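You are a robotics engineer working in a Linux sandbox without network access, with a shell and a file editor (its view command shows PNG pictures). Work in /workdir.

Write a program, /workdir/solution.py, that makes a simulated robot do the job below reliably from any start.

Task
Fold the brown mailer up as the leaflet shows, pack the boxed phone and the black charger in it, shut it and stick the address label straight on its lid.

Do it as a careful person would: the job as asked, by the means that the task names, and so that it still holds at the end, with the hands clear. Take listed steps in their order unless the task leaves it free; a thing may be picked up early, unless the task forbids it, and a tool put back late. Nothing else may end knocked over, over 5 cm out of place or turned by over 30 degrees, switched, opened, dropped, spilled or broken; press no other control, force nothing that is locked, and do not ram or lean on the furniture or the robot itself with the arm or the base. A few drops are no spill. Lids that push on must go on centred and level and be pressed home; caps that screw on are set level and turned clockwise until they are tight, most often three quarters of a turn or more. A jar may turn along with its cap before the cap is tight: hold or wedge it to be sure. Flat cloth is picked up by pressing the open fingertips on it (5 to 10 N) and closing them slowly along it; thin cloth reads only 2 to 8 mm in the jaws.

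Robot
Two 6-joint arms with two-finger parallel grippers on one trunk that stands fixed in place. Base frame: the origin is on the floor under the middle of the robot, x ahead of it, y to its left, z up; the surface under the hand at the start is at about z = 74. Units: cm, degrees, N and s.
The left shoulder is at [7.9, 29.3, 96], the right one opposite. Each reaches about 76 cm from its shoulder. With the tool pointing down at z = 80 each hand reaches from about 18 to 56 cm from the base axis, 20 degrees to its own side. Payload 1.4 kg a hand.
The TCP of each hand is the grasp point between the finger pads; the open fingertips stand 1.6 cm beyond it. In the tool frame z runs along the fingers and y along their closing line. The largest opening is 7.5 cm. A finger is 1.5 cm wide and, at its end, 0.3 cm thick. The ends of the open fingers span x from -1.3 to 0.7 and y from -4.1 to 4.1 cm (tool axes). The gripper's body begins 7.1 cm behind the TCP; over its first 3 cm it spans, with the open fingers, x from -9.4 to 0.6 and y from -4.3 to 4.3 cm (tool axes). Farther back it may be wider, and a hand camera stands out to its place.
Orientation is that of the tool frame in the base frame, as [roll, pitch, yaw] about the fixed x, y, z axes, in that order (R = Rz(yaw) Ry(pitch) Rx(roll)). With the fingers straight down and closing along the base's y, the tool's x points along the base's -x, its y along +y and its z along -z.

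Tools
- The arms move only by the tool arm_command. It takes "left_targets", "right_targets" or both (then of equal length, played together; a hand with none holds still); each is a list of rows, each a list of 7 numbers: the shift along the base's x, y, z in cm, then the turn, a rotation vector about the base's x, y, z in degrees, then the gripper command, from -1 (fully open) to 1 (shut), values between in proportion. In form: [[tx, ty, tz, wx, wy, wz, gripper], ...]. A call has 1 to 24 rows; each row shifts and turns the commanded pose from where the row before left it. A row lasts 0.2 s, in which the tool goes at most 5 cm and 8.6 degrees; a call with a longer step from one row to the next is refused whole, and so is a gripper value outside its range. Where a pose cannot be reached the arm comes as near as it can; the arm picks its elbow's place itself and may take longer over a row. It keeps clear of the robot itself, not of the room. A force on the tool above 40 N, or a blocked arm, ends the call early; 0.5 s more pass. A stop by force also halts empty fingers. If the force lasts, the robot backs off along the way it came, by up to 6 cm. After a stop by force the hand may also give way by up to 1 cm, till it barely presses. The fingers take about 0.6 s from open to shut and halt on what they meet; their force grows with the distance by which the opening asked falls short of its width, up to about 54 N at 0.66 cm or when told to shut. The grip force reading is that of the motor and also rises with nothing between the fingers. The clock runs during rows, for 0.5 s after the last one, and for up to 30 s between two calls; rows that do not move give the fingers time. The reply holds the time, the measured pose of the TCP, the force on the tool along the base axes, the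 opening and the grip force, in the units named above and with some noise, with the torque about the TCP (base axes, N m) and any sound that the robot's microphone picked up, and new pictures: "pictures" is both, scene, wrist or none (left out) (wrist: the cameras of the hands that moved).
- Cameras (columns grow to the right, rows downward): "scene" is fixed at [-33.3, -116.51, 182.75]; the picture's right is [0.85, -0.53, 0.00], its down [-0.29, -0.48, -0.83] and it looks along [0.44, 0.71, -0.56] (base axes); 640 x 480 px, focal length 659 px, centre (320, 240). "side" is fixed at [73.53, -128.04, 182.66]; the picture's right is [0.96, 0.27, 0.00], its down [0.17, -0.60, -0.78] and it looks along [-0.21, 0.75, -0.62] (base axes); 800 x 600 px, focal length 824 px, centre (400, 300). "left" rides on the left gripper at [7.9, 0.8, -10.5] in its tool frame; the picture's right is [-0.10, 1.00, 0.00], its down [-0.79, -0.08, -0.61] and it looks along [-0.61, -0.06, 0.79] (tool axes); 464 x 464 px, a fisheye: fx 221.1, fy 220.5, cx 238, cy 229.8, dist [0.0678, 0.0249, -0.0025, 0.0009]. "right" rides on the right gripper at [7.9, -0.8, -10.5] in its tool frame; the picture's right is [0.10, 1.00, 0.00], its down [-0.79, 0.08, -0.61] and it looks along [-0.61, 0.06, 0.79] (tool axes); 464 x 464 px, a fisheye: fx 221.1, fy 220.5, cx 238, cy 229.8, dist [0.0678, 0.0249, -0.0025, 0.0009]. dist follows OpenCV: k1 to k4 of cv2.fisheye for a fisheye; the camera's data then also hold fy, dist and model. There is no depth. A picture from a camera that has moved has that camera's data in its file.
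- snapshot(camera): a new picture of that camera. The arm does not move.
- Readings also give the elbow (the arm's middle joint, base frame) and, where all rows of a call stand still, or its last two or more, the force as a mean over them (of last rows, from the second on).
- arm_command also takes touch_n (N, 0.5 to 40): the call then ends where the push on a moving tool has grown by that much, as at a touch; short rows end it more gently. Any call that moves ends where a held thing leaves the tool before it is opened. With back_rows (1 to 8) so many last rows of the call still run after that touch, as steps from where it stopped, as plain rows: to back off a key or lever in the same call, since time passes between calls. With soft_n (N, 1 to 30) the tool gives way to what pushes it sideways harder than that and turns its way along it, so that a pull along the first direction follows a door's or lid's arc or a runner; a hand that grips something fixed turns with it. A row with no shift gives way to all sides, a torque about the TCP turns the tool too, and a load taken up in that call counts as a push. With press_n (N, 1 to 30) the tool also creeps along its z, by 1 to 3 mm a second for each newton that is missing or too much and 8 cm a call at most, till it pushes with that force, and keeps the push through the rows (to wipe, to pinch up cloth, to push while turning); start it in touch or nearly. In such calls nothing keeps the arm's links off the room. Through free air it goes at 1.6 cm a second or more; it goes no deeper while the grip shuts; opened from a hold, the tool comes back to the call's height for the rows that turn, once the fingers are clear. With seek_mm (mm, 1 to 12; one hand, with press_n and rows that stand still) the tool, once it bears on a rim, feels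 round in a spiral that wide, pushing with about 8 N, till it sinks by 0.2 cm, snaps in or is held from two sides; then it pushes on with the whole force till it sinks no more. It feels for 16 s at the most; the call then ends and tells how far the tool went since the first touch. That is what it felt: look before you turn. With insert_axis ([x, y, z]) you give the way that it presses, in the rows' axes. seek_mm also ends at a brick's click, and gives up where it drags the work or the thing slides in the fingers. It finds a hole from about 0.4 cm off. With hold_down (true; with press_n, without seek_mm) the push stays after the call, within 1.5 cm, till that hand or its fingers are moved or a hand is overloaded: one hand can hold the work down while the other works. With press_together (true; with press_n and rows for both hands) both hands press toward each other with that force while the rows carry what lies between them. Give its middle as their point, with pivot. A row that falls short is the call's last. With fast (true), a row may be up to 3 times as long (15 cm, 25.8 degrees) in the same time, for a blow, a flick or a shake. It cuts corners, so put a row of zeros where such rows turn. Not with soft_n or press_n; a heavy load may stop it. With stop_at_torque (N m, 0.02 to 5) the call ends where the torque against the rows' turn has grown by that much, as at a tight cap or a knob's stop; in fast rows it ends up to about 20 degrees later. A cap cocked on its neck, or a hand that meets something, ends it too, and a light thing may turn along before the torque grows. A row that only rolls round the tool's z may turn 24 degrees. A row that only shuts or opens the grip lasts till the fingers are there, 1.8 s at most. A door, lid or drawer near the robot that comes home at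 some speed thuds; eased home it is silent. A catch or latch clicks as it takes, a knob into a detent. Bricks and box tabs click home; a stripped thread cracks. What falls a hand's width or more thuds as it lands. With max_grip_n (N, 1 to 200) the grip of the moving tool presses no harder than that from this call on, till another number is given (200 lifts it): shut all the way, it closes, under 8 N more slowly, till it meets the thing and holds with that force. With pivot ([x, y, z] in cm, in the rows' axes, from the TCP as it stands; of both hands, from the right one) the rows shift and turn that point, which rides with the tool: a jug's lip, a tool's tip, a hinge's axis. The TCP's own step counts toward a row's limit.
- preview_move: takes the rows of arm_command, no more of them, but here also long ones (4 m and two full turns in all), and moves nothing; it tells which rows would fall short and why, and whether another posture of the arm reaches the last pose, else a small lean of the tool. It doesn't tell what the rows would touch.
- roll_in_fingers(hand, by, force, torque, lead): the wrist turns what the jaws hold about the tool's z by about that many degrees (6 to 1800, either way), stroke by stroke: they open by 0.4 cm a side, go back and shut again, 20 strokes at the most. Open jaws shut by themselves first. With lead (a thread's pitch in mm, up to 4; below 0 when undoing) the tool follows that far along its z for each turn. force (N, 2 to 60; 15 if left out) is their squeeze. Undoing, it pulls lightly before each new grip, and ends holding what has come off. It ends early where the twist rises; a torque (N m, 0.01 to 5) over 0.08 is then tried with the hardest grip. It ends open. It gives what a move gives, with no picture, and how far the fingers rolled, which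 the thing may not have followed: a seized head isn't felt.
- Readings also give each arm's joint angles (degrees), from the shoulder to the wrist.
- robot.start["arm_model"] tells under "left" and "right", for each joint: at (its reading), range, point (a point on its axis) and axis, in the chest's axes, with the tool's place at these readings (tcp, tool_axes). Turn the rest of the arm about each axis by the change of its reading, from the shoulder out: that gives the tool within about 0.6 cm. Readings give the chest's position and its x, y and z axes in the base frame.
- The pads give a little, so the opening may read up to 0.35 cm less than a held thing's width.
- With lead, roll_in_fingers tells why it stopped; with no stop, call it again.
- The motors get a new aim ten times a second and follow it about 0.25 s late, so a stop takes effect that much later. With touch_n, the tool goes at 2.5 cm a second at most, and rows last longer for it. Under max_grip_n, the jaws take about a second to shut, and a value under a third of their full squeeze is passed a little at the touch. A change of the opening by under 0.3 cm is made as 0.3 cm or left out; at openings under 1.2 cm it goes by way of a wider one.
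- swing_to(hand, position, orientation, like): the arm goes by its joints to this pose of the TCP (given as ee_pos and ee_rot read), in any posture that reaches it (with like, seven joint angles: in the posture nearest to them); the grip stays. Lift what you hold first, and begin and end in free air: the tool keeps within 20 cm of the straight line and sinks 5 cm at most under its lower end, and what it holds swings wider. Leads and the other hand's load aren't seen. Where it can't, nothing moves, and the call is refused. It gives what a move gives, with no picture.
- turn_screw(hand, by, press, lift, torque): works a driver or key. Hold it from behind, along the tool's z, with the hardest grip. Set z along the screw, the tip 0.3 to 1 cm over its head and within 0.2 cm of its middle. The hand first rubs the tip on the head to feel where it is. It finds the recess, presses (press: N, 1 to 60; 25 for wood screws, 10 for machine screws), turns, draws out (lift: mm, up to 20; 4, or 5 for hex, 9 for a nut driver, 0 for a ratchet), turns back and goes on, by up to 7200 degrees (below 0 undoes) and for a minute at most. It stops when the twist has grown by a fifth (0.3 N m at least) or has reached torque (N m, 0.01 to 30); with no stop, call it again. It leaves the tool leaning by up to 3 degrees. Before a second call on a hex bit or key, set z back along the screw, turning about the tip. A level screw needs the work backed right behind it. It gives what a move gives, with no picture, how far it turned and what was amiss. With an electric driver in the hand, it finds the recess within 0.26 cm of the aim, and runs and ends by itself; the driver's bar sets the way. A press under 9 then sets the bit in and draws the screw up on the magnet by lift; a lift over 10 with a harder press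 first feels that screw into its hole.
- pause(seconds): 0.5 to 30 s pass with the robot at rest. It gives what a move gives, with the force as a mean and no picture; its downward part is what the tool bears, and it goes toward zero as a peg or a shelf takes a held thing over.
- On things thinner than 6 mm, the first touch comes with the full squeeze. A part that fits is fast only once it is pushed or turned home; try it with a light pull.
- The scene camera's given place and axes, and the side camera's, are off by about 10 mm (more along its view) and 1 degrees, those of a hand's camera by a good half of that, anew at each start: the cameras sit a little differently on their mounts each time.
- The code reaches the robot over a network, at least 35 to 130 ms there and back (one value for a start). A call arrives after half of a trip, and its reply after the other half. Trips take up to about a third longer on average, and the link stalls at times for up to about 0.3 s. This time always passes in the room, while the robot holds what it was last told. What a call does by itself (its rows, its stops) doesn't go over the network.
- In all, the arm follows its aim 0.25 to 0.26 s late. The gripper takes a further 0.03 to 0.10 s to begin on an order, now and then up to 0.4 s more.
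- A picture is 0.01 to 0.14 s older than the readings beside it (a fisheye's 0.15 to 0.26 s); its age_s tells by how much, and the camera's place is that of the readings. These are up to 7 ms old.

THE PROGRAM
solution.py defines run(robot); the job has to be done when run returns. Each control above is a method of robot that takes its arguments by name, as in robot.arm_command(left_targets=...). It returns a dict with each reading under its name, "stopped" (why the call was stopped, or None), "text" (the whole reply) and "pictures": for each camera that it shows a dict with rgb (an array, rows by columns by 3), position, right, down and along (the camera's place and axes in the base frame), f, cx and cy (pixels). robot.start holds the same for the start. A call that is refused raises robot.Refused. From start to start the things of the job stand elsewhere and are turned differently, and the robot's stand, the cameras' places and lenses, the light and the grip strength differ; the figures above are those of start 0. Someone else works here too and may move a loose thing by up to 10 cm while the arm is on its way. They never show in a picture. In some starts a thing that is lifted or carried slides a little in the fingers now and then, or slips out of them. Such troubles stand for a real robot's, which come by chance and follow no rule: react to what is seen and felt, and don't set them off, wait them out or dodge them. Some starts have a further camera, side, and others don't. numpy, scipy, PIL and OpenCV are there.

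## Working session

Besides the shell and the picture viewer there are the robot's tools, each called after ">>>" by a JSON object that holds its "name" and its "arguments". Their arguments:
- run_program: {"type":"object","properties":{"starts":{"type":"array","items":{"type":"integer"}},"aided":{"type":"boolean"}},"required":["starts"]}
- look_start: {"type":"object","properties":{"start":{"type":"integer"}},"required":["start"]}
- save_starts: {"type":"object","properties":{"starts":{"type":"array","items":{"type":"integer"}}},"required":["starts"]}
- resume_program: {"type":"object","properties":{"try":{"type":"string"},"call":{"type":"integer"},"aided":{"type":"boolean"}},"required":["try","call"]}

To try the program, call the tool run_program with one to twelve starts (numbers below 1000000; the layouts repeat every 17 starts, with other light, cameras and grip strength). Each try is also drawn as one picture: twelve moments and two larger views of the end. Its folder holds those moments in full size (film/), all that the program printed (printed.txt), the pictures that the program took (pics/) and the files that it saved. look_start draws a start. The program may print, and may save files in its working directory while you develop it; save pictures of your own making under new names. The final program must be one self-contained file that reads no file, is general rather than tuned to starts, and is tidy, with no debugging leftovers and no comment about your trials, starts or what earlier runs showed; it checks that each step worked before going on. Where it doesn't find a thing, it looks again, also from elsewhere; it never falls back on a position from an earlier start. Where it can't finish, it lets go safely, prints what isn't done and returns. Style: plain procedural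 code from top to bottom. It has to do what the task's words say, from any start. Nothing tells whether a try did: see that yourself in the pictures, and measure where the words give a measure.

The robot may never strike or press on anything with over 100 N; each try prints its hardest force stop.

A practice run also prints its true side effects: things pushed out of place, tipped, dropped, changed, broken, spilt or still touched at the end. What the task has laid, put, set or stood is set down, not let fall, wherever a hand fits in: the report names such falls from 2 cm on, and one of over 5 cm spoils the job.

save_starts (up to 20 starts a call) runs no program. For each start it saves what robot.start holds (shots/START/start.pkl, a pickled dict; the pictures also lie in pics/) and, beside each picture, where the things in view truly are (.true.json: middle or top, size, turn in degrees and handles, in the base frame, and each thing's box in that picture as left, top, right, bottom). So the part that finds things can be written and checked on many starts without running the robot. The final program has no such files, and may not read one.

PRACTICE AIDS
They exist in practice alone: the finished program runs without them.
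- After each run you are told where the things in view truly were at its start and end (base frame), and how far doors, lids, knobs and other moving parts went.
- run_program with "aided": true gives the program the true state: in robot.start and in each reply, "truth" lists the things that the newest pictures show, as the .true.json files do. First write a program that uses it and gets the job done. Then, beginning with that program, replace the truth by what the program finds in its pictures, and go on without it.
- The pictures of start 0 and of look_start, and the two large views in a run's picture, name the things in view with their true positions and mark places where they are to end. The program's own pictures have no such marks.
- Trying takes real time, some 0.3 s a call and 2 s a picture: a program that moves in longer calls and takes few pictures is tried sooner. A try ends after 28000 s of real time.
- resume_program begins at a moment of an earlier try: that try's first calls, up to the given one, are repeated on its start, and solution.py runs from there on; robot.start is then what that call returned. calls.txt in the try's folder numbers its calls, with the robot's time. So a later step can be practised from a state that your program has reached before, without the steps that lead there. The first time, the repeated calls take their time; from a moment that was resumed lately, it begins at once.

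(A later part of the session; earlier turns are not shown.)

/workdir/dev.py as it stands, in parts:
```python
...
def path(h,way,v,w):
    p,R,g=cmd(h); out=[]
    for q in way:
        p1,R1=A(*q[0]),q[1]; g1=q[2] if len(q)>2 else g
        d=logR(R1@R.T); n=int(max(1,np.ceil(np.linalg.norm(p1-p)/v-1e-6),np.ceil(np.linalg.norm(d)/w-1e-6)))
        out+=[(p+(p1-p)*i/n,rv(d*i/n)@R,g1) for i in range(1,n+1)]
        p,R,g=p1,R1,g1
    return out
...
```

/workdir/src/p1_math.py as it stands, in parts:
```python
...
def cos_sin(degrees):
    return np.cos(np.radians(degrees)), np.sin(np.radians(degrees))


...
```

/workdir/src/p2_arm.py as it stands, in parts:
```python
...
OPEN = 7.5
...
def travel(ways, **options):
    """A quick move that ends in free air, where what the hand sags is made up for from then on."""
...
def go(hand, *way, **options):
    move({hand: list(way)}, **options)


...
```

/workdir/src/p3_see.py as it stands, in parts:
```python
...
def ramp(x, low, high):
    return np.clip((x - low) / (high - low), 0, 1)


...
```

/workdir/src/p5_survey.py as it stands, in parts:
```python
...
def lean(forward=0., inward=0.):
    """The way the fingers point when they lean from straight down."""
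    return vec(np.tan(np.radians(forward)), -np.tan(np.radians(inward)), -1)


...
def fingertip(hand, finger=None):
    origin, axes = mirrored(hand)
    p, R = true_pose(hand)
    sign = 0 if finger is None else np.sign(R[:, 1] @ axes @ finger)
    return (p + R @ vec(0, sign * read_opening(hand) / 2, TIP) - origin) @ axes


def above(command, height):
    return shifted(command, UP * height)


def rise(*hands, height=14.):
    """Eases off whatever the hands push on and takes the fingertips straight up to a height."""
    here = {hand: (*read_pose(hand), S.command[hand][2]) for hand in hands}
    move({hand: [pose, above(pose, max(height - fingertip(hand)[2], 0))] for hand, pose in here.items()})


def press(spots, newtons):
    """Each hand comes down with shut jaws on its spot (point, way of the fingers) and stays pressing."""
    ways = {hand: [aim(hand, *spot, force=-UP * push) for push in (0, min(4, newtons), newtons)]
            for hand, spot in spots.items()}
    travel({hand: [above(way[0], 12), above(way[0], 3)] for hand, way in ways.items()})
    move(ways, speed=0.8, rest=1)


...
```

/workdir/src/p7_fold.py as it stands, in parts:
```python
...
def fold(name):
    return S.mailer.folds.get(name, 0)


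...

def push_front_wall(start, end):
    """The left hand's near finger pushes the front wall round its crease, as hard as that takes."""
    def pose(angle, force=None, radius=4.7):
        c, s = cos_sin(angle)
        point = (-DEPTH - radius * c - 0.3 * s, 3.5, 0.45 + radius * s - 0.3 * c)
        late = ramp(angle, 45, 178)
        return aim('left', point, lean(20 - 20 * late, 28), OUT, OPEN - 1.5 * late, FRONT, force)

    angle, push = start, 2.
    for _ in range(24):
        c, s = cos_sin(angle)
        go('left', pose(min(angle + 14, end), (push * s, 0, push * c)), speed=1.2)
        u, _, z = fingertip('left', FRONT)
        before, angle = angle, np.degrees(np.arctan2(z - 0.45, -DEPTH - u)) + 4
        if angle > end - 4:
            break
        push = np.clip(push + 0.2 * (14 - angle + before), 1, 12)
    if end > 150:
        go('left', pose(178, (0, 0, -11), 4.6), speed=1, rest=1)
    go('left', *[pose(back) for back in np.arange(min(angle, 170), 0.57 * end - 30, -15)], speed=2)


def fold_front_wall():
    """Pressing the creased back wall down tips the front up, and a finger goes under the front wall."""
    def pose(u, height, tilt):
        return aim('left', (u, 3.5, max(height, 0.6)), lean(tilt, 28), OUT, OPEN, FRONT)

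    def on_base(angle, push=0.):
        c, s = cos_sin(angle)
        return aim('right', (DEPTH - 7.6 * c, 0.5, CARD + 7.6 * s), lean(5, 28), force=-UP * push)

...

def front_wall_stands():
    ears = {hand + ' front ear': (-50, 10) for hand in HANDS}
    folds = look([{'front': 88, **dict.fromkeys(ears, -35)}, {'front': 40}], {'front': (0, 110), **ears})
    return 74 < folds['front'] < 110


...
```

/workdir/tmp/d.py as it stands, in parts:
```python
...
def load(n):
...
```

```bash
cd /workdir; cat runs/088_start19/log.txt | sed 's/  */ /g; s/lbe=9. //g; s/rbe=9.//g; s/fold_front_//' | cut -c1-190
```

```text
resumed 6 0.0
== 6 fold the front wall @155
#156 wall:115>press:50 L[-3. 17.1 18.7] w0.0 F[0 0 0] R[8.9 0.5 3.5] w0.0 F[1 0 0] M(32.6,-2.3,-1,t0) bw=20 
#158 wall:115>press:51 L[-3. 17.1 18.7] w0.0 F[ 1 -1 1] R[8.5 0.5 0.5] w0.0 F[-1 0 6] M(33.0,-2.3,-1,t20) bw=20 
#160 wall:116 L[-9.6 3.1 3.9] w7.5 F[0 0 2] R[8.5 0.5 0.5] w0.0 F[-2 -1 6] M(32.8,-2.3,-1,t16) bw=16 
#162 wall:117 L[-6.9 3.7 3.6] w7.5 F[-2 2 2] R[8.5 0.5 0.5] w0.0 F[-1 -1 5] M(32.8,-2.2,-1,t14) bw=14 
#164 wall:118>rise:43 L[-6.5 3.6 3.8] w7.5 F[-1 0 1] R[8. 0.8 6.3] w0.0 F[-1 -1 -2] M(33.3,-2.3,-1,t14) bw=14 
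#166 wall:119 L[-6.4 3.6 3.8] w7.5 F[-1 0 0] R[-1.6 0.5 4.9] w0.0 F[ 0 -1 1] M(33.3,-2.3,-1,t14) bw=14 
#168 wall:120 L[-6.5 3.8 3.6] w7.5 F[-1 0 1] R[-1.9 0.7 0.3] w0.0 F[ 0 -4 18] M(33.7,-2.2,-4,t0) bw=16 
#170 wall:121>push_front_wall:91 L[-5.3 3.1 5. ] w7.5 F[ 2 -2 -1] R[-1.9 0.7 0.3] w0.0 F[ 0 -3 18] M(33.7,-2.2,-4,t0) bw=16 
#172 wall:121>push_front_wall:91 L[-4.2 3.6 5.4] w7.5 F[-1 0 -1] R[-1.9 0.7 0.3] w0.0 F[-1 -3 18] M(33.7,-2.2,-4,t0) bw=16 
#174 wall:121>push_front_wall:91 L[-2.9 3.6 6.2] w7.2 F[-1 0 0] R[-1.9 0.7 0.3] w0.0 F[ 0 -3 18] M(33.7,-2.2,-4,t0) bw=16 
#176 wall:121>push_front_wall:91 L[-1.9 3.6 6.1] w7.2 F[-2 2 0] R[-1.9 0.7 0.3] w0.0 F[-1 -3 18] M(33.7,-2.2,-4,t0) bw=16 
#178 wall:121>push_front_wall:99 L[-5.8 3.7 4.3] w7.2 F[2 0 1] R[-1.9 0.7 0.3] w0.0 F[ 0 -4 18] M(33.7,-2.2,-4,t0) bw=16 
#180 wall:122>rise:43 L[-5.6 3.6 4.3] w7.2 F[-1 2 0] R[-2.7 1.3 7.9] w0.0 F[ 1 0 -2] M(33.8,-2.2,-4,t8) bw=16 
#182 wall:123>press:50 L[-5.7 3.6 4.3] w7.2 F[0 2 0] R[2.7 0.5 3.6] w0.0 F[0 0 2] M(33.8,-2.2,-4,t8) bw=16 
#184 wall:123>press:51 L[-5.7 3.6 4.3] w7.2 F[0 1 2] R[2.5 0.6 0.2] w0.0 F[ 0 -2 18] M(33.7,-2.1,-4,t0) bw=16 
#186 wall:124>push_front_wall:91 L[-5.2 3.3 4.7] w7.2 F[ 2 0 -1] R[2.5 0.6 0.2] w0.0 F[ 0 -2 17] M(33.7,-2.1,-4,t0) bw=16 
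#188 wall:124>push_front_wall:91 L[-4.2 3.7 5.2] w7.2 F[ 0 -2 -2] R[2.5 0.6 0.2] w0.0 F[ 0 -2 17] M(33.7,-2.1,-4,t0) bw=16 
#190 wall:124>push_front_wall:91 L[-3. 3.6 6. ] w7.2 F[-2 2 0] R[2.5 0.6 0.2] w0.0 F[-1 -1 17] M(33.7,-2.1,-4,t0) bw=16 
#192 wall:124>push_front_wall:91 L[-1.5 3.5 6.1] w7.0 F[-3 2 0] R[2.5 0.6 0.2] w0.0 F[ 0 0 18] M(33.7,-2.1,-4,t0) bw=16 
#194 wall:124>push_front_wall:91 L[-0. 3.7 5.5] w6.7 F[-1 2 0] R[2.5 0.6 0.3] w0.0 F[ 0 -1 17] M(33.7,-2.1,-4,t0) bw=16 
#196 wall:124>push_front_wall:91 L[1.2 3.8 4.3] w6.7 F[-3 1 1] R[2.5 0.6 0.3] w0.0 F[ 0 0 18] M(33.7,-2.1,-4,t0) bw=16 
#198 wall:124>push_front_wall:91 L[1.9 3.8 3.1] w6.3 F[-3 2 1] R[2.5 0.6 0.3] w0.0 F[ 0 -1 17] M(33.7,-2.1,-4,t0) bw=16 
#200 wall:124>push_front_wall:91 L[2.2 4. 1.6] w6.0 F[-2 1 1] R[2.5 0.6 0.2] w0.0 F[ 0 -1 16] M(33.7,-2.1,-4,t0) bw=16 
#202 wall:124>push_front_wall:98 L[1.7 4.6 0.5] w6.0 F[-4 3 14] R[2.5 0.6 0.2] w0.0 F[-1 -1 17] M(33.7,-2.1,-4,t0) bw=16 
#204 wall:124>push_front_wall:99 L[-3.3 3.9 5.5] w7.0 F[ 1 -2 -2] R[2.5 0.6 0.3] w0.0 F[-1 -2 17] M(33.7,-2.1,-4,t0) bw=16 
#206 look:58>rise:43 L[-3.7 4.2 13.2] w7.0 F[ 1 0 -2] R[ 2. 0.7 13.1] w0.0 F[ 0 -1 -2] 
#207 front_wall_stands:135>look:60 L[-3.2 17.4 18.6] w0.0 F[-1 1 -1] R[-2.9 17.1 18.5] w0.0 F[2 2 0] M(33.9,-2.2,-4,t15) bw=17 
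 LOOK 34.1,-2.1,-3 z-0.0 m0.78 tip=14  | T M(33.9,-2.2,-4,t15) bw=17 
#211 wall:115>press:50 L[-5.1 17. 18.6] w0.0 F[-1 1 -1] R[8.4 0.5 3.4] w0.0 F[-1 0 2] M(33.9,-2.2,-4,t15) bw=17 
#213 wall:115>press:51 L[-5.1 17. 18.6] w0.0 F[-2 0 0] R[8.5 0.5 0.5] w0.0 F[0 0 5] M(33.9,-2.2,-4,t17) bw=16 
#215 wall:116 L[-9.9 3.7 2. ] w7.5 F[0 0 1] R[8.4 0.5 0.5] w0.0 F[-1 0 5] M(33.7,-2.1,-4,t7) bw=8 
#217 wall:117 L[-6.4 3.9 2.3] w7.5 F[ 0 0 -1] R[8.5 0.5 0.5] w0.0 F[0 0 5] M(33.8,-2.1,-4,t13) bw=13 
#219 wall:118>rise:43 L[-6.5 3.8 2.3] w7.5 F[0 1 2] R[7.9 0.6 6.1] w0.0 F[2 1 0] M(33.8,-2.1,-4,t13) bw=14 
#221 wall:119 L[-6.5 3.8 2.3] w7.5 F[-1 0 2] R[-1.8 0.4 4.1] w0.0 F[0 1 1] M(33.8,-2.1,-4,t13) bw=14 
#223 wall:120 L[-6.7 4.1 2. ] w7.5 F[0 0 1] R[-1.8 0.4 0.3] w0.0 F[ 0 -2 18] M(34.2,-2.0,-6,t0) bw=15 fw=19 
#225 wall:121>push_front_wall:91 L[-7.1 4.4 3.4] w7.5 F[-1 0 -5] R[-1.8 0.4 0.3] w0.0 F[ 0 -1 17] M(34.2,-2.0,-6,t0) bw=15 fw=19 
#227 wall:121>push_front_wall:91 L[-7. 4.4 3.6] w7.5 F[-5 2 -5] R[-1.8 0.4 0.3] w0.0 F[ 0 -2 16] M(34.2,-2.0,-6,t0) bw=15 fw=19 
#229 wall:121>push_front_wall:91 L[-6.8 4.4 3.9] w7.5 F[-7 5 -4] R[-1.8 0.4 0.3] w0.0 F[ 0 -2 16] M(34.2,-2.0,-6,t0) bw=15 fw=22 
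#231 wall:121>push_front_wall:91 L[-6.3 4.5 4.5] w7.5 F[-8 6 -3] R[-1.7 0.5 0.3] w0.0 F[ 1 -3 17] M(34.4,-2.1,-7,t0) bw=16 fw=27 
#233 wall:121>push_front_wall:91 L[-3. 3.2 7.1] w7.5 F[-4 3 -2] R[-1.5 0.5 0.3] w0.0 F[ 1 -4 17] M(34.6,-2.1,-7,t0) bw=16 fw=68 
#235 wall:121>push_front_wall:91 L[-0.4 2.9 7.4] w7.0 F[-6 2 1] R[-1.5 0.5 0.3] w0.0 F[ 1 -4 16] M(34.6,-2.1,-7,t0) bw=16 fw=93 
#237 wall:121>push_front_wall:99 L[-5.9 3.8 4.1] w7.4 F[2 0 0] R[-1.5 0.5 0.3] w0.0 F[ 0 -3 17] M(34.6,-2.1,-7,t0) bw=16 fw=46 
#239 wall:122>rise:43 L[-6. 3.8 4.1] w7.4 F[1 0 0] R[-2.2 0.9 8.2] w0.0 F[ 1 0 -1] M(34.7,-2.1,-7,t11) bw=17 fw=46 
#241 wall:123>press:50 L[-6. 3.8 4.1] w7.4 F[ 0 -1 1] R[2.5 0.5 3.6] w0.0 F[1 1 2] M(34.7,-2.1,-7,t11) bw=17 fw=46 
#243 wall:123>press:51 L[-6. 3.8 4.1] w7.4 F[ 1 -1 0] R[2.6 0.6 0.2] w0.0 F[ 0 -2 18] M(34.6,-2.1,-7,t0) bw=17 fw=46 
#245 wall:124>push_front_wall:91 L[-5.2 3.4 4.6] w7.4 F[0 0 0] R[2.6 0.6 0.2] w0.0 F[ 0 -1 18] M(34.6,-2.1,-7,t0) bw=17 fw=46 
#247 wall:124>push_front_wall:91 L[-4.6 3.6 5.2] w7.4 F[-1 0 -2] R[2.6 0.6 0.2] w0.0 F[-1 -2 19] M(34.6,-2.1,-7,t0) bw=17 fw=50 
#249 wall:124>push_front_wall:91 L[-3.6 3.6 5.9] w7.5 F[-3 2 -1] R[2.6 0.6 0.2] w0.0 F[ 0 -1 18] M(34.6,-2.1,-7,t0) bw=17 fw=60 
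#251 wall:124>push_front_wall:91 L[-2.9 3.6 6. ] w7.0 F[-3 2 -1] R[2.6 0.6 0.2] w0.0 F[-1 -2 19] M(34.6,-2.1,-7,t0) bw=17 fw=68 
#253 wall:124>push_front_wall:91 L[-2. 3.6 6.1] w7.0 F[-4 2 1] R[2.6 0.6 0.2] w0.0 F[-1 -3 19] M(34.6,-2.1,-7,t0) bw=17 fw=76 
#255 wall:124>push_front_wall:91 L[-1.2 3.6 5.8] w6.8 F[-4 1 2] R[2.6 0.6 0.2] w0.0 F[-1 -2 18] M(34.6,-2.1,-7,t0) bw=17 fw=85 
#257 wall:124>push_front_wall:91 L[-0.5 3.6 5.6] w6.8 F[-6 2 2] R[2.6 0.6 0.2] w0.0 F[-1 -1 18] M(34.6,-2.1,-7,t0) bw=17 fw=93 
#259 wall:124>push_front_wall:91 L[0.7 3.5 5.3] w6.5 F[-6 1 3] R[2.6 0.6 0.2] w0.0 F[-1 -1 19] M(34.6,-2.1,-7,t0) bw=17 fw=110 
#261 wall:124>push_front_wall:91 L[2.1 3.4 4.4] w6.5 F[-6 2 3] R[2.6 0.6 0.2] w0.0 F[ 0 -1 18] M(34.6,-2.1,-7,t0) bw=17 fw=131 
#263 wall:124>push_front_wall:91 L[2.3 3.4 3.8] w6.2 F[-4 2 8] R[2.6 0.6 0.2] w0.0 F[-1 -1 16] M(34.6,-2.1,-7,t0) bw=17 fw=137 lfe=-5  rfe=-5
#265 wall:124>push_front_wall:91 L[2.6 3.4 3.5] w6.2 F[-5 3 11] R[2.6 0.6 0.2] w0.0 F[-1 -2 18] M(34.6,-2.1,-7,t0) bw=17 fw=141 lfe=-12  rfe=-12
#267 wall:124>push_front_wall:91 L[2.7 3.4 3.3] w6.2 F[-5 2 13] R[2.6 0.5 0.2] w0.0 F[ 0 -2 18] M(34.6,-2.1,-7,t0) bw=17 fw=144 lfe=-18  rfe=-18
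#269 wall:124>push_front_wall:91 L[2.8 3.5 3.1] w6.2 F[-4 3 15] R[2.6 0.5 0.2] w0.0 F[ 0 -2 18] M(34.6,-2.1,-7,t0) bw=17 fw=146 lfe=-26  rfe=-26
#271 wall:124>push_front_wall:91 L[2.9 3.5 2.9] w6.2 F[-6 3 18] R[2.6 0.5 0.2] w0.0 F[ 0 -1 18] M(34.6,-2.1,-7,t0) bw=17 fw=150 lfe=-36  rfe=-36
#273 wall:124>push_front_wall:91 L[3.1 3.4 2.6] w6.2 F[-4 3 16] R[2.6 0.5 0.2] w0.0 F[ 0 -2 18] M(34.6,-2.1,-7,t0) bw=17 fw=155 lfe=-55  rfe=-55
#275 wall:124>push_front_wall:91 L[3.2 3.4 2.2] w6.2 F[-5 1 13] R[2.6 0.5 0.2] w0.0 F[ 0 -1 18] M(34.6,-2.1,-7,t0) bw=17 fw=159 lfe=-72  rfe=-72
#277 wall:124>push_front_wall:98 L[2.9 3.2 2. ] w5.9 F[ 0 2 16] R[2.6 0.5 0.2] w0.0 F[ 0 -2 17] M(34.6,-2.1,-7,t0) bw=17 fw=160 lfe=-75  rfe=-75
#279 wall:124>push_front_wall:99 L[-3.3 3.9 5.4] w7.1 F[ 2 -2 -2] R[2.6 0.5 0.2] w0.0 F[ 1 -2 18] M(34.6,-2.1,-7,t0) bw=17 fw=92 lfe=-38  rfe=-38
#281 look:58>rise:43 L[-3.4 4.4 13.4] w7.1 F[ 0 -1 0] R[ 1.9 0.8 12.9] w0.0 F[-1 0 -2] 
#282 front_wall_stands:135>look:60 L[-3.1 17. 19. ] w0.0 F[-1 2 0] R[-2.8 16.8 18.5] w0.0 F[1 1 0] M(34.7,-2.1,-7,t11) bw=17 fw=92 lfe=-38  rfe=-38
 LOOK 35.0,-2.0,-7 z0.0 m0.67 tip=11 fw=95 lfe=-38  rfe=-37 | T M(34.7,-2.1,-7,t11) bw=17 fw=92 lfe=-38  rfe=-38
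 done cpu 9s M(34.7,-2.1,-7,t11) bw=17 fw=92 lfe=-38  rfe=-38
== 7 fold the left front ear @286
#287 ear:153>press:50 L[-5. 16.6 19. ] w0.0 F[-2 1 -1] R[-0.6 13. 3.3] w0.0 F[0 0 1] M(34.7,-2.1,-7,t11) bw=17 fw=92 lfe=-38  rfe=-38
#289 ear:153>press:51 L[-5. 16.6 19. ] w0.0 F[-1 1 -2] R[-0.7 13.1 0.3] w0.0 F[ 0 -1 17] M(34.6,-2.1,-7,t0) bw=17 fw=92 lfe=-38  rfe=-38
#291 ear:155 L[-5.6 9.3 3.9] w7.5 F[-1 1 4] R[-0.7 13.1 0.3] w0.0 F[-2 -1 18] M(34.6,-2.1,-7,t0) bw=17 fw=83 lfe=-24  rfe=-38
#293 ear:157 L[-3.3 12.4 3.2] w2.8 F[-3 1 0] R[-0.7 13.1 0.2] w0.0 F[-1 -1 18] M(34.6,-2.1,-7,t0) bw=17 fw=90 lfe=26  rfe=-38
#295 ear:158 L[-3.1 12.7 3.2] w0.2 F[-1 0 1] R[-0.7 13.1 0.2] w0.0 F[-1 -1 18] M(34.6,-2.1,-7,t0) bw=17 fw=94 lfe=35  rfe=-38
#297 ear:159 L[-3. 6.3 3.3] w0.2 F[ 2 -2 2] R[-0.7 13. 0.2] w0.0 F[ 0 -2 18] M(34.7,-2.1,-8,t0) bw=17 fw=93 lfe=148  rfe=-38
#299 ear:160 L[-1.3 9.6 3.2] w0.2 F[ 3 -1 2] R[-0.7 13. 0.2] w0.0 F[-1 -2 17] M(34.7,-2.1,-8,t0) bw=17 fw=92 lfe=91  rfe=-38
#301 ear:161 L[-1.2 8.6 8.3] w3.0 F[ 0 0 -1] R[-0.7 13. 0.2] w0.0 F[ 0 -2 18] M(34.7,-2.1,-8,t0) bw=17 fw=90 lfe=77  rfe=-38
#303 ear:162 L[-6. 12.5 3.7] w7.0 F[ 0 -1 1] R[-0.7 13. 0.2] w0.0 F[-1 -1 18] M(34.7,-2.1,-8,t0) bw=17 fw=90 lfe=77  rfe=-38
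#305 ear:164 L[-5.7 7.1 3.3] w2.0 F[0 2 1] R[-0.7 13. 0.2] w0.0 F[ 0 -1 18] M(34.7,-2.1,-8,t0) bw=17 fw=80 lfe=162  rfe=-38
#307 ear:165 L[-5.5 7. 3.4] w0.7 F[-2 3 1] R[-0.7 13. 0.2] w0.0 F[-1 -1 18] M(34.5,-2.0,-7,t0) bw=17 fw=90 lfe=172  rfe=-38
#309 ear:166 L[-4.7 11.3 3.2] w7.0 F[ 2 -2 -1] R[-0.8 13. 0.2] w0.0 F[-1 -2 18] M(34.5,-2.0,-7,t0) bw=17 fw=83 lfe=82  rfe=-38
#311 ear:167 L[-6. 12.3 9.5] w7.0 F[ 1 -1 -2] R[-0.8 13. 0.2] w0.0 F[-1 -1 18] M(34.4,-2.0,-6,t0) bw=17 fw=84 lfe=75  rfe=-38
#313 look:58>rise:43 L[-6.3 12.7 13.2] w7.0 F[-1 0 -1] R[-1. 13.1 13. ] w0.0 F[ 2 0 -1] 
#314 front_ear_stands:172>look:60 L[-3.1 16.9 18.8] w0.0 F[-3 1 -1] R[-3.1 17. 18.1] w0.0 F[ 0 0 -1] M(34.5,-2.0,-6,t12) bw=17 fw=84 lfe=75  rfe=-38
 LOOK 34.7,-1.9,-6 z0.0 m0.68 tip=12 fw=85 lfe=75  rfe=-36 | T M(34.5,-2.0,-6,t12) bw=17 fw=84 lfe=75  rfe=-38
#318 ear:153>press:50 L[-2.5 16.9 18.8] w0.0 F[-2 0 0] R[-0.7 12.9 3.5] w0.0 F[0 0 1] M(34.5,-2.0,-6,t12) bw=17 fw=84 lfe=75  rfe=-38
#320 ear:153>press:51 L[-2.5 16.9 18.8] w0.0 F[-2 0 -1] R[-0.6 13.1 0.2] w0.0 F[-1 -1 15] M(34.3,-2.0,-6,t0) bw=17 fw=84 lfe=75  rfe=-38
#322 ear:162 L[-6.2 12.9 3.6] w7.0 F[0 0 2] R[-0.6 13.1 0.2] w0.0 F[-1 -1 15] M(34.3,-2.0,-6,t0) bw=17 fw=84 lfe=75  rfe=-38
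#324 ear:164 L[-5.7 7. 3.2] w2.0 F[0 2 0] R[-0.6 13.1 0.2] w0.0 F[-1 0 15] M(34.3,-2.0,-6,t0) bw=17 fw=82 lfe=159  rfe=-38
#326 ear:165 L[-5.4 6.9 3.3] w0.7 F[-1 4 2] R[-0.6 13.1 0.2] w0.0 F[-1 0 13] M(34.2,-2.0,-6,t0) bw=17 fw=90 lfe=172  rfe=-38
#328 ear:166 L[-5.6 11.5 3. ] w7.0 F[ 0 -2 -1] R[-0.7 13.1 0.2] w0.0 F[ 0 -2 15] M(34.2,-2.0,-6,t0) bw=17 fw=85 lfe=99  rfe=-38
#330 ear:167 L[-5.9 12.2 9.9] w7.0 F[-1 -1 -2] R[-0.7 13.1 0.2] w0.0 F[-2 -1 15] M(34.2,-2.0,-6,t0) bw=17 fw=85 lfe=99  rfe=-38
#332 look:58>rise:43 L[-6.1 12.4 13.6] w7.0 F[0 0 0] R[-1.2 13.3 13.4] w0.0 F[0 0 0] 
#333 front_ear_stands:172>look:60 L[-3.3 17. 18.8] w0.0 F[-1 0 -1] R[-3.2 17.2 18.6] w0.0 F[ 0 0 -1] M(34.3,-2.1,-6,t13) bw=17 fw=85 lfe=99  rfe=-38
 LOOK 34.6,-1.9,-5 z0.0 m0.69 tip=12 fw=86 lfe=99  rfe=-36 | T M(34.3,-2.1,-6,t13) bw=17 fw=85 lfe=99  rfe=-38
 done cpu 4s M(34.3,-2.1,-6,t13) bw=17 fw=85 lfe=99  rfe=-38
== 8 fold the right front ear @337
#338 ear:153>press:50 L[ 0.2 13. 4. ] w0.0 F[0 0 1] 
#339 ear:153>press:51 L[-0.5 13.3 0.3] w0.0 F[ 0 1 14] 
#340 ear:155 R[-6. 9.4 4. ] w7.5 F[0 1 2] 
#341 ear:157 R[-4.2 12.7 3.3] w3.1 F[-1 0 0] 
#342 ear:158 R[-3.7 12.6 3.4] w0.2 F[0 1 0] 
#343 ear:159 R[-3.7 6.4 3.7] w0.2 F[-1 -2 0] 
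#344 ear:160 R[-1.9 9.6 3.6] w0.2 F[2 3 0] 
#345 ear:161 R[-2.1 8.2 9. ] w3.0 F[ 0 0 -2] 
#346 ear:162 R[-6.2 12.4 3.2] w7.0 F[-1 -1 1] 
#347 ear:164 R[-6. 7. 3.] w1.9 F[-1 -1 0] 
#348 ear:165 R[-5.7 6.9 3.1] w0.7 F[-2 -4 2] 
#349 ear:166 R[-5.2 11.1 3.1] w7.0 F[ 2 1 -1] 
#350 ear:167 R[-6. 12.1 9.8] w7.0 F[ 1 1 -2] 
#351 look:58>rise:43 L[-1. 13.5 13. ] w0.0 F[-1 1 -2] R[-6.3 12.3 13.5] w7.0 F[ 0 1 -1] 
#352 front_ear_stands:172>look:60 L[-3.3 17.1 18.3] w0.0 F[ 0 -1 0] R[-3.2 16.9 18.5] w0.0 F[-2 -1 -1] 
 LOOK 34.1,-2.0,-6 z-0.0 m0.73 tip=15 fw=80 lfe=99  rfe=81 | T M(33.9,-2.1,-7,t15) bw=17 fw=78 lfe=99  rfe=82
 done cpu 2s M(33.9,-2.1,-7,t15) bw=17 fw=78 lfe=99  rfe=82
```

```bash
cd /workdir; python - <<'E'
p='src/p7_fold.py'; s=open(p).read()
i=s.index('def push_front_wall('); j=s.index('def front_wall_stands(')
s=s[:i]+'''def push_front_wall(end):
    """The left hand's near finger pushes the front wall round its crease, as hard as that takes."""
    def pose(angle, force=None):
        c, s = cos_sin(angle)
        point = (-DEPTH - 4.6 * c - 0.3 * s, 3.5, 0.45 + 4.6 * s - 0.3 * c)
        late = ramp(angle, 30, 178)
        return aim('left', point, lean(24 - 24 * late, 28), OUT, OPEN - 1.5 * late, FRONT, force)

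    angle, push = -99, 2.
    for _ in range(24):
        u, _, z = fingertip('left', FRONT)
        before, angle = angle, np.degrees(np.arctan2(z - 0.45, -DEPTH - u)) + 4
        if angle > end - 4:
            break
        push = np.clip(push + 0.2 * (14 - angle + before), 2, 12)
        c, s = cos_sin(angle)
        go('left', pose(min(angle + 14, end), (push * s, 0, push * c)), speed=1.2)
    if end > 150:
        go('left', pose(178, (0, 0, -11)), speed=1, rest=1)
    go('left', *[pose(back) for back in np.arange(min(angle, 170), 0.57 * end - 30, -15)], speed=2)


def fold_front_wall():
    """Pressing the creased back wall down tips the front up, and a finger goes under the front wall."""
    def under(distance, depth, tilt):
        c, s = cos_sin(tipped)
        point = (DEPTH - distance * c - depth * s, 3.5, max(distance * s - depth * c, 0.6))
        return aim('left', point, lean(tilt, 28), OUT, OPEN, FRONT)

    def on_base(angle, push=0.):
        c, s = cos_sin(angle)
        return aim('right', (DEPTH - 7.6 * c, 0.5, CARD + 7.6 * s), lean(5, 28), force=-UP * push)

    tipped = fold('base') + fold('back')
    if fold('front') < 22:
        press({'right': ((8.5, 0.5, CARD), lean(8, 24))}, 4)
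        travel({'left': [above(under(18.6, 1.8, 7), 9), under(18.6, 1.8, 7)]})
        go('left', under(16.5, 2.4, 18), under(14.3, 2.6, 28), speed=1, rest=1)
        rise('right', height=7)
        travel({'right': [above(on_base(tipped), 5), above(on_base(tipped), 1.5)]})
        go('right', on_base(tipped), on_base(tipped / 2, 3), on_base(0, 7), on_base(0, 13), speed=0.8, rest=1)
        push_front_wall(90)
        rise('right', height=9)
        press({'right': ((2.8, 0.5, CARD), lean(5, 28))}, 14)
    else:
        press({'right': ((2.8, 0.5, CARD), lean(5, 28))}, 14)
        c, s = cos_sin(fold('front'))
        outside = aim('left', (-DEPTH - 6.5 * c - 1.8, 3.5, 4.6 * s - 0.8), lean(12, 28), OUT, OPEN, FRONT)
        travel({'left': [above(outside, 9), outside]})
    push_front_wall(170)


'''+s[j:]
open(p,'w').write(s)
E
python dry.py 6 6 32,-2 33,0 37,0 42,0
cat > solution.py <<'E'
import sys; sys.path.insert(0,'/workdir')
import harness
def run(robot): harness.run(robot, until=10, film=(9,10), resume='088_start19')
E
python - <<'E'
import pickle
print({k:v[0] for k,v in pickle.load(open('/workdir/runs/088_start19/marks.pkl','rb')).items()})
E
```

```text
32,-2 fold_front_wall:116 stand 12.0; fold_front_wall:117 stand 10.0; push_front_wall:99 stand 8.0
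33,0 fold_front_wall:116 stand 4.0; fold_front_wall:117 stand 6.0; push_front_wall:99 stand 4.0
37,0 
42,0 
{0: 1, 1: 51, 2: 85, 3: 104, 4: 118, 5: 132, 6: 155, 7: 286, 8: 337, 9: 355}
```

```bash
cd /workdir; ls; wc -l src/*.py harness.py; cat solution.py; cat harness.py
```

```text
__pycache__
dev.py
dry.py
harness.py
kin.py
lib.py
pics
resume_from
runs
shots
solution.py
src
start0
steps.py
tmp
   67 src/p1_math.py
  197 src/p2_arm.py
  274 src/p3_see.py
   91 src/p3b_find.py
  123 src/p4_calib.py
   91 src/p5_survey.py
  217 src/p6_handle.py
  251 src/p7_fold.py
   57 src/p9_main.py
   89 harness.py
 1457 total
import sys; sys.path.insert(0,'/workdir')
import harness
def run(robot): harness.run(robot, until=10, film=(9,10), resume='088_start19')
# dev only: recorder + checkpoints around the program in src/
import sys,os,pickle,glob,traceback,importlib,time,json
sys.path[:0]=['/workdir/src','/workdir']
import numpy as np
np.set_printoptions(precision=2,suppress=True,linewidth=220,legacy='1.25')
import p9_main as M, p4_calib, p2_arm
from p9_main import *
MODS=[m for k,m in sys.modules.items() if re.match(r'p\d\w?_',k)]
def patch(name,f):
    for m in MODS:
        if hasattr(m,name): setattr(m,name,f)
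D=SimpleNamespace(n=0,truth={},step='',cam='side',film=False,views=0,split=None)
def log(*a):
    with open('log.txt','a') as f: print(*a,file=f)
def ab(n): return {'base':'tip','back':'bk','front':'fw','lid':'lid','flap':'flap'}.get(n) or ''.join(w[0] for w in n.replace('brown mailer ','').split())
def tstate(all=False):
    out={ab(k):round(t['now']) for k,t in D.truth.items() if 'now' in t and (all or abs(t['now'])>3)}
    m=D.truth.get('brown mailer'); s=f"M({m['centre'][0]},{m['centre'][1]},{m['yaw']+90:.0f},t{m['tilt']})" if m else ''
    return s+' '+' '.join(f'{k}={v}' for k,v in sorted(out.items()))
def where():
    fr=[x for x in traceback.extract_stack() if '/src/p' in x.filename and x.name not in('move','play','carry_out','go','grip','travel','photograph','<listcomp>','<dictcomp>','<genexpr>')]
    return '>'.join(f'{x.name}:{x.lineno}' for x in fr[-2:])
class Rec:
    def __init__(f,robot): f.r=robot; f.start=robot.start; f.Refused=robot.Refused; f.take(robot.start,0)
    def take(f,r,n=1):
        D.n+=n
        for t in r.get('truth') or []: D.truth[t['name']]=t
        return r
    def snapshot(f,camera):
        r=f.take(f.r.snapshot(camera=camera)); return r
    def pause(f,**k): return f.take(f.r.pause(**k))
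    def preview_move(f,**k): D.n+=1; return f.r.preview_move(**k)
    def arm_command(f,**k):
        keys=[x for x in k if x.endswith('_targets')]; n=len(k[keys[0]])
        if D.film and D.split and where().endswith(tuple(D.split[1:])) and n>D.split[0]:
            for i in range(0,n,D.split[0]):
                r=f.arm_command(**{**k,**{x:k[x][i:i+D.split[0]] for x in keys}})
                if r['stopped']: break
            return r
        with open('rows.pkl','ab') as g: pickle.dump((D.n+1,k),g)
        film=D.film and not where().startswith(D.skip); r=f.take(f.r.arm_command(**k)); S.reading=r; out=[]
        for h in HANDS:
            if h+'_targets' in k or film:
                t=fingertip(h) if hasattr(S,'mailer') else vec(0,0,0)
                out.append(f"{h[0].upper()}{t.round(1)} w{r[h+'_gripper_width']:.1f} F{np.round(r[h+'_contact_force']).astype(int)}".replace('  ',' '))
        short=[v for x,v in r.items() if 'out of reach' in x]; n=D.n
        if film: f.take(f.r.snapshot(camera=D.cam))
        log(f'#{n}',where(),*out,r.get('heard') or '',('STOP '+r['stopped'][:90]) if r['stopped'] else '',('SHORT '+short[0]) if short else '',tstate() if film else '')
        return r
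def checkpoint(index):
    D.marks[index]=(D.n,S.reading['time'],pickle.dumps(({k:v for k,v in vars(S).items() if k not in('robot','reading')},D.truth)))
    pickle.dump(D.marks,open('marks.pkl','wb'))
def run(robot,until=None,film=(),extra=None,resume=None,skip=('look','zzz'),keep=True,split=None):
    D.split=split; rec=Rec(robot); first=0; D.marks={}; D.skip=tuple(skip)
    D.cam='side' if robot.start['time']>0 or 'side' in robot.start['pictures'] else 'scene'
    if robot.start['time']>0:
        t=robot.start['time']; cands=[]
        for p in sorted(glob.glob(f'/workdir/runs/{resume}*/marks.pkl')):
            marks=pickle.load(open(p,'rb')); cands+=[(abs(v[1]-t),k,marks) for k,v in marks.items()]
        e,first,marks=min(cands,key=lambda c:c[:2]); D.marks={k:v for k,v in marks.items() if k<first}
        D.n=marks[first][0]; state,D.truth=pickle.loads(marks[first][2]); vars(S).update(state); S.robot,S.reading=rec,robot.start
        D.cam=getattr(S,'devcam','side'); log('resumed',first,round(e,2))
    else: set_up(rec); S.devcam=D.cam
    real_photo=p4_calib.photograph
    def photo(hand):
        snap=rec.snapshot; got={}
        def spy(camera): r=snap(camera); got.update(r['pictures'][camera]); return r
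        rec.snapshot=spy; v=real_photo(hand); rec.snapshot=snap; v.n=D.n
        if keep:
            with open('views.pkl','ab') as f: pickle.dump((D.n,D.step,where(),hand,got,{k:x for k,x in S.reading.items() if k not in('pictures','text','truth','arm_model')},dict(S.error),getattr(S,'mailer',None),dict(D.truth)),f)
        return v
    patch('photograph',photo)
    if hasattr(M,'look'):
        real_look=M.look
        def look(*a,**k):
            r=real_look(*a,**k); m=S.mailer
            log(f"   LOOK {m.origin[0]:.1f},{m.origin[1]:.1f},{heading(m.axes):.0f} z{m.origin[2]-74:.1f} m{getattr(m,'match',0):.2f}",' '.join(f'{ab(k)}={v:.0f}' for k,v in sorted(m.folds.items()) if abs(v)>3),'| T',tstate()); return r
        patch('look',look)
    M.print=lambda *a:(print(*a),log(*a))
    try:
        for index,(name,act,check) in list(enumerate(M.STEPS))[first:]:
            S.reading=rec.take(robot.pause(seconds=.5))
            D.step=name; checkpoint(index)
            if until is not None and index>until: break
            D.film=index in film; log(f'== {index} {name} @{D.n}'); t0=time.process_time(); M.carry_out(name,act,check); log(f'   done cpu {time.process_time()-t0:.0f}s',tstate())
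        if extra: D.film=False; extra()
    except (Trouble,robot.Refused) as e:
        print('TROUBLE',D.step,e); log('TROUBLE',e,traceback.format_exc()[-700:])
    print('end',D.step,tstate())
```

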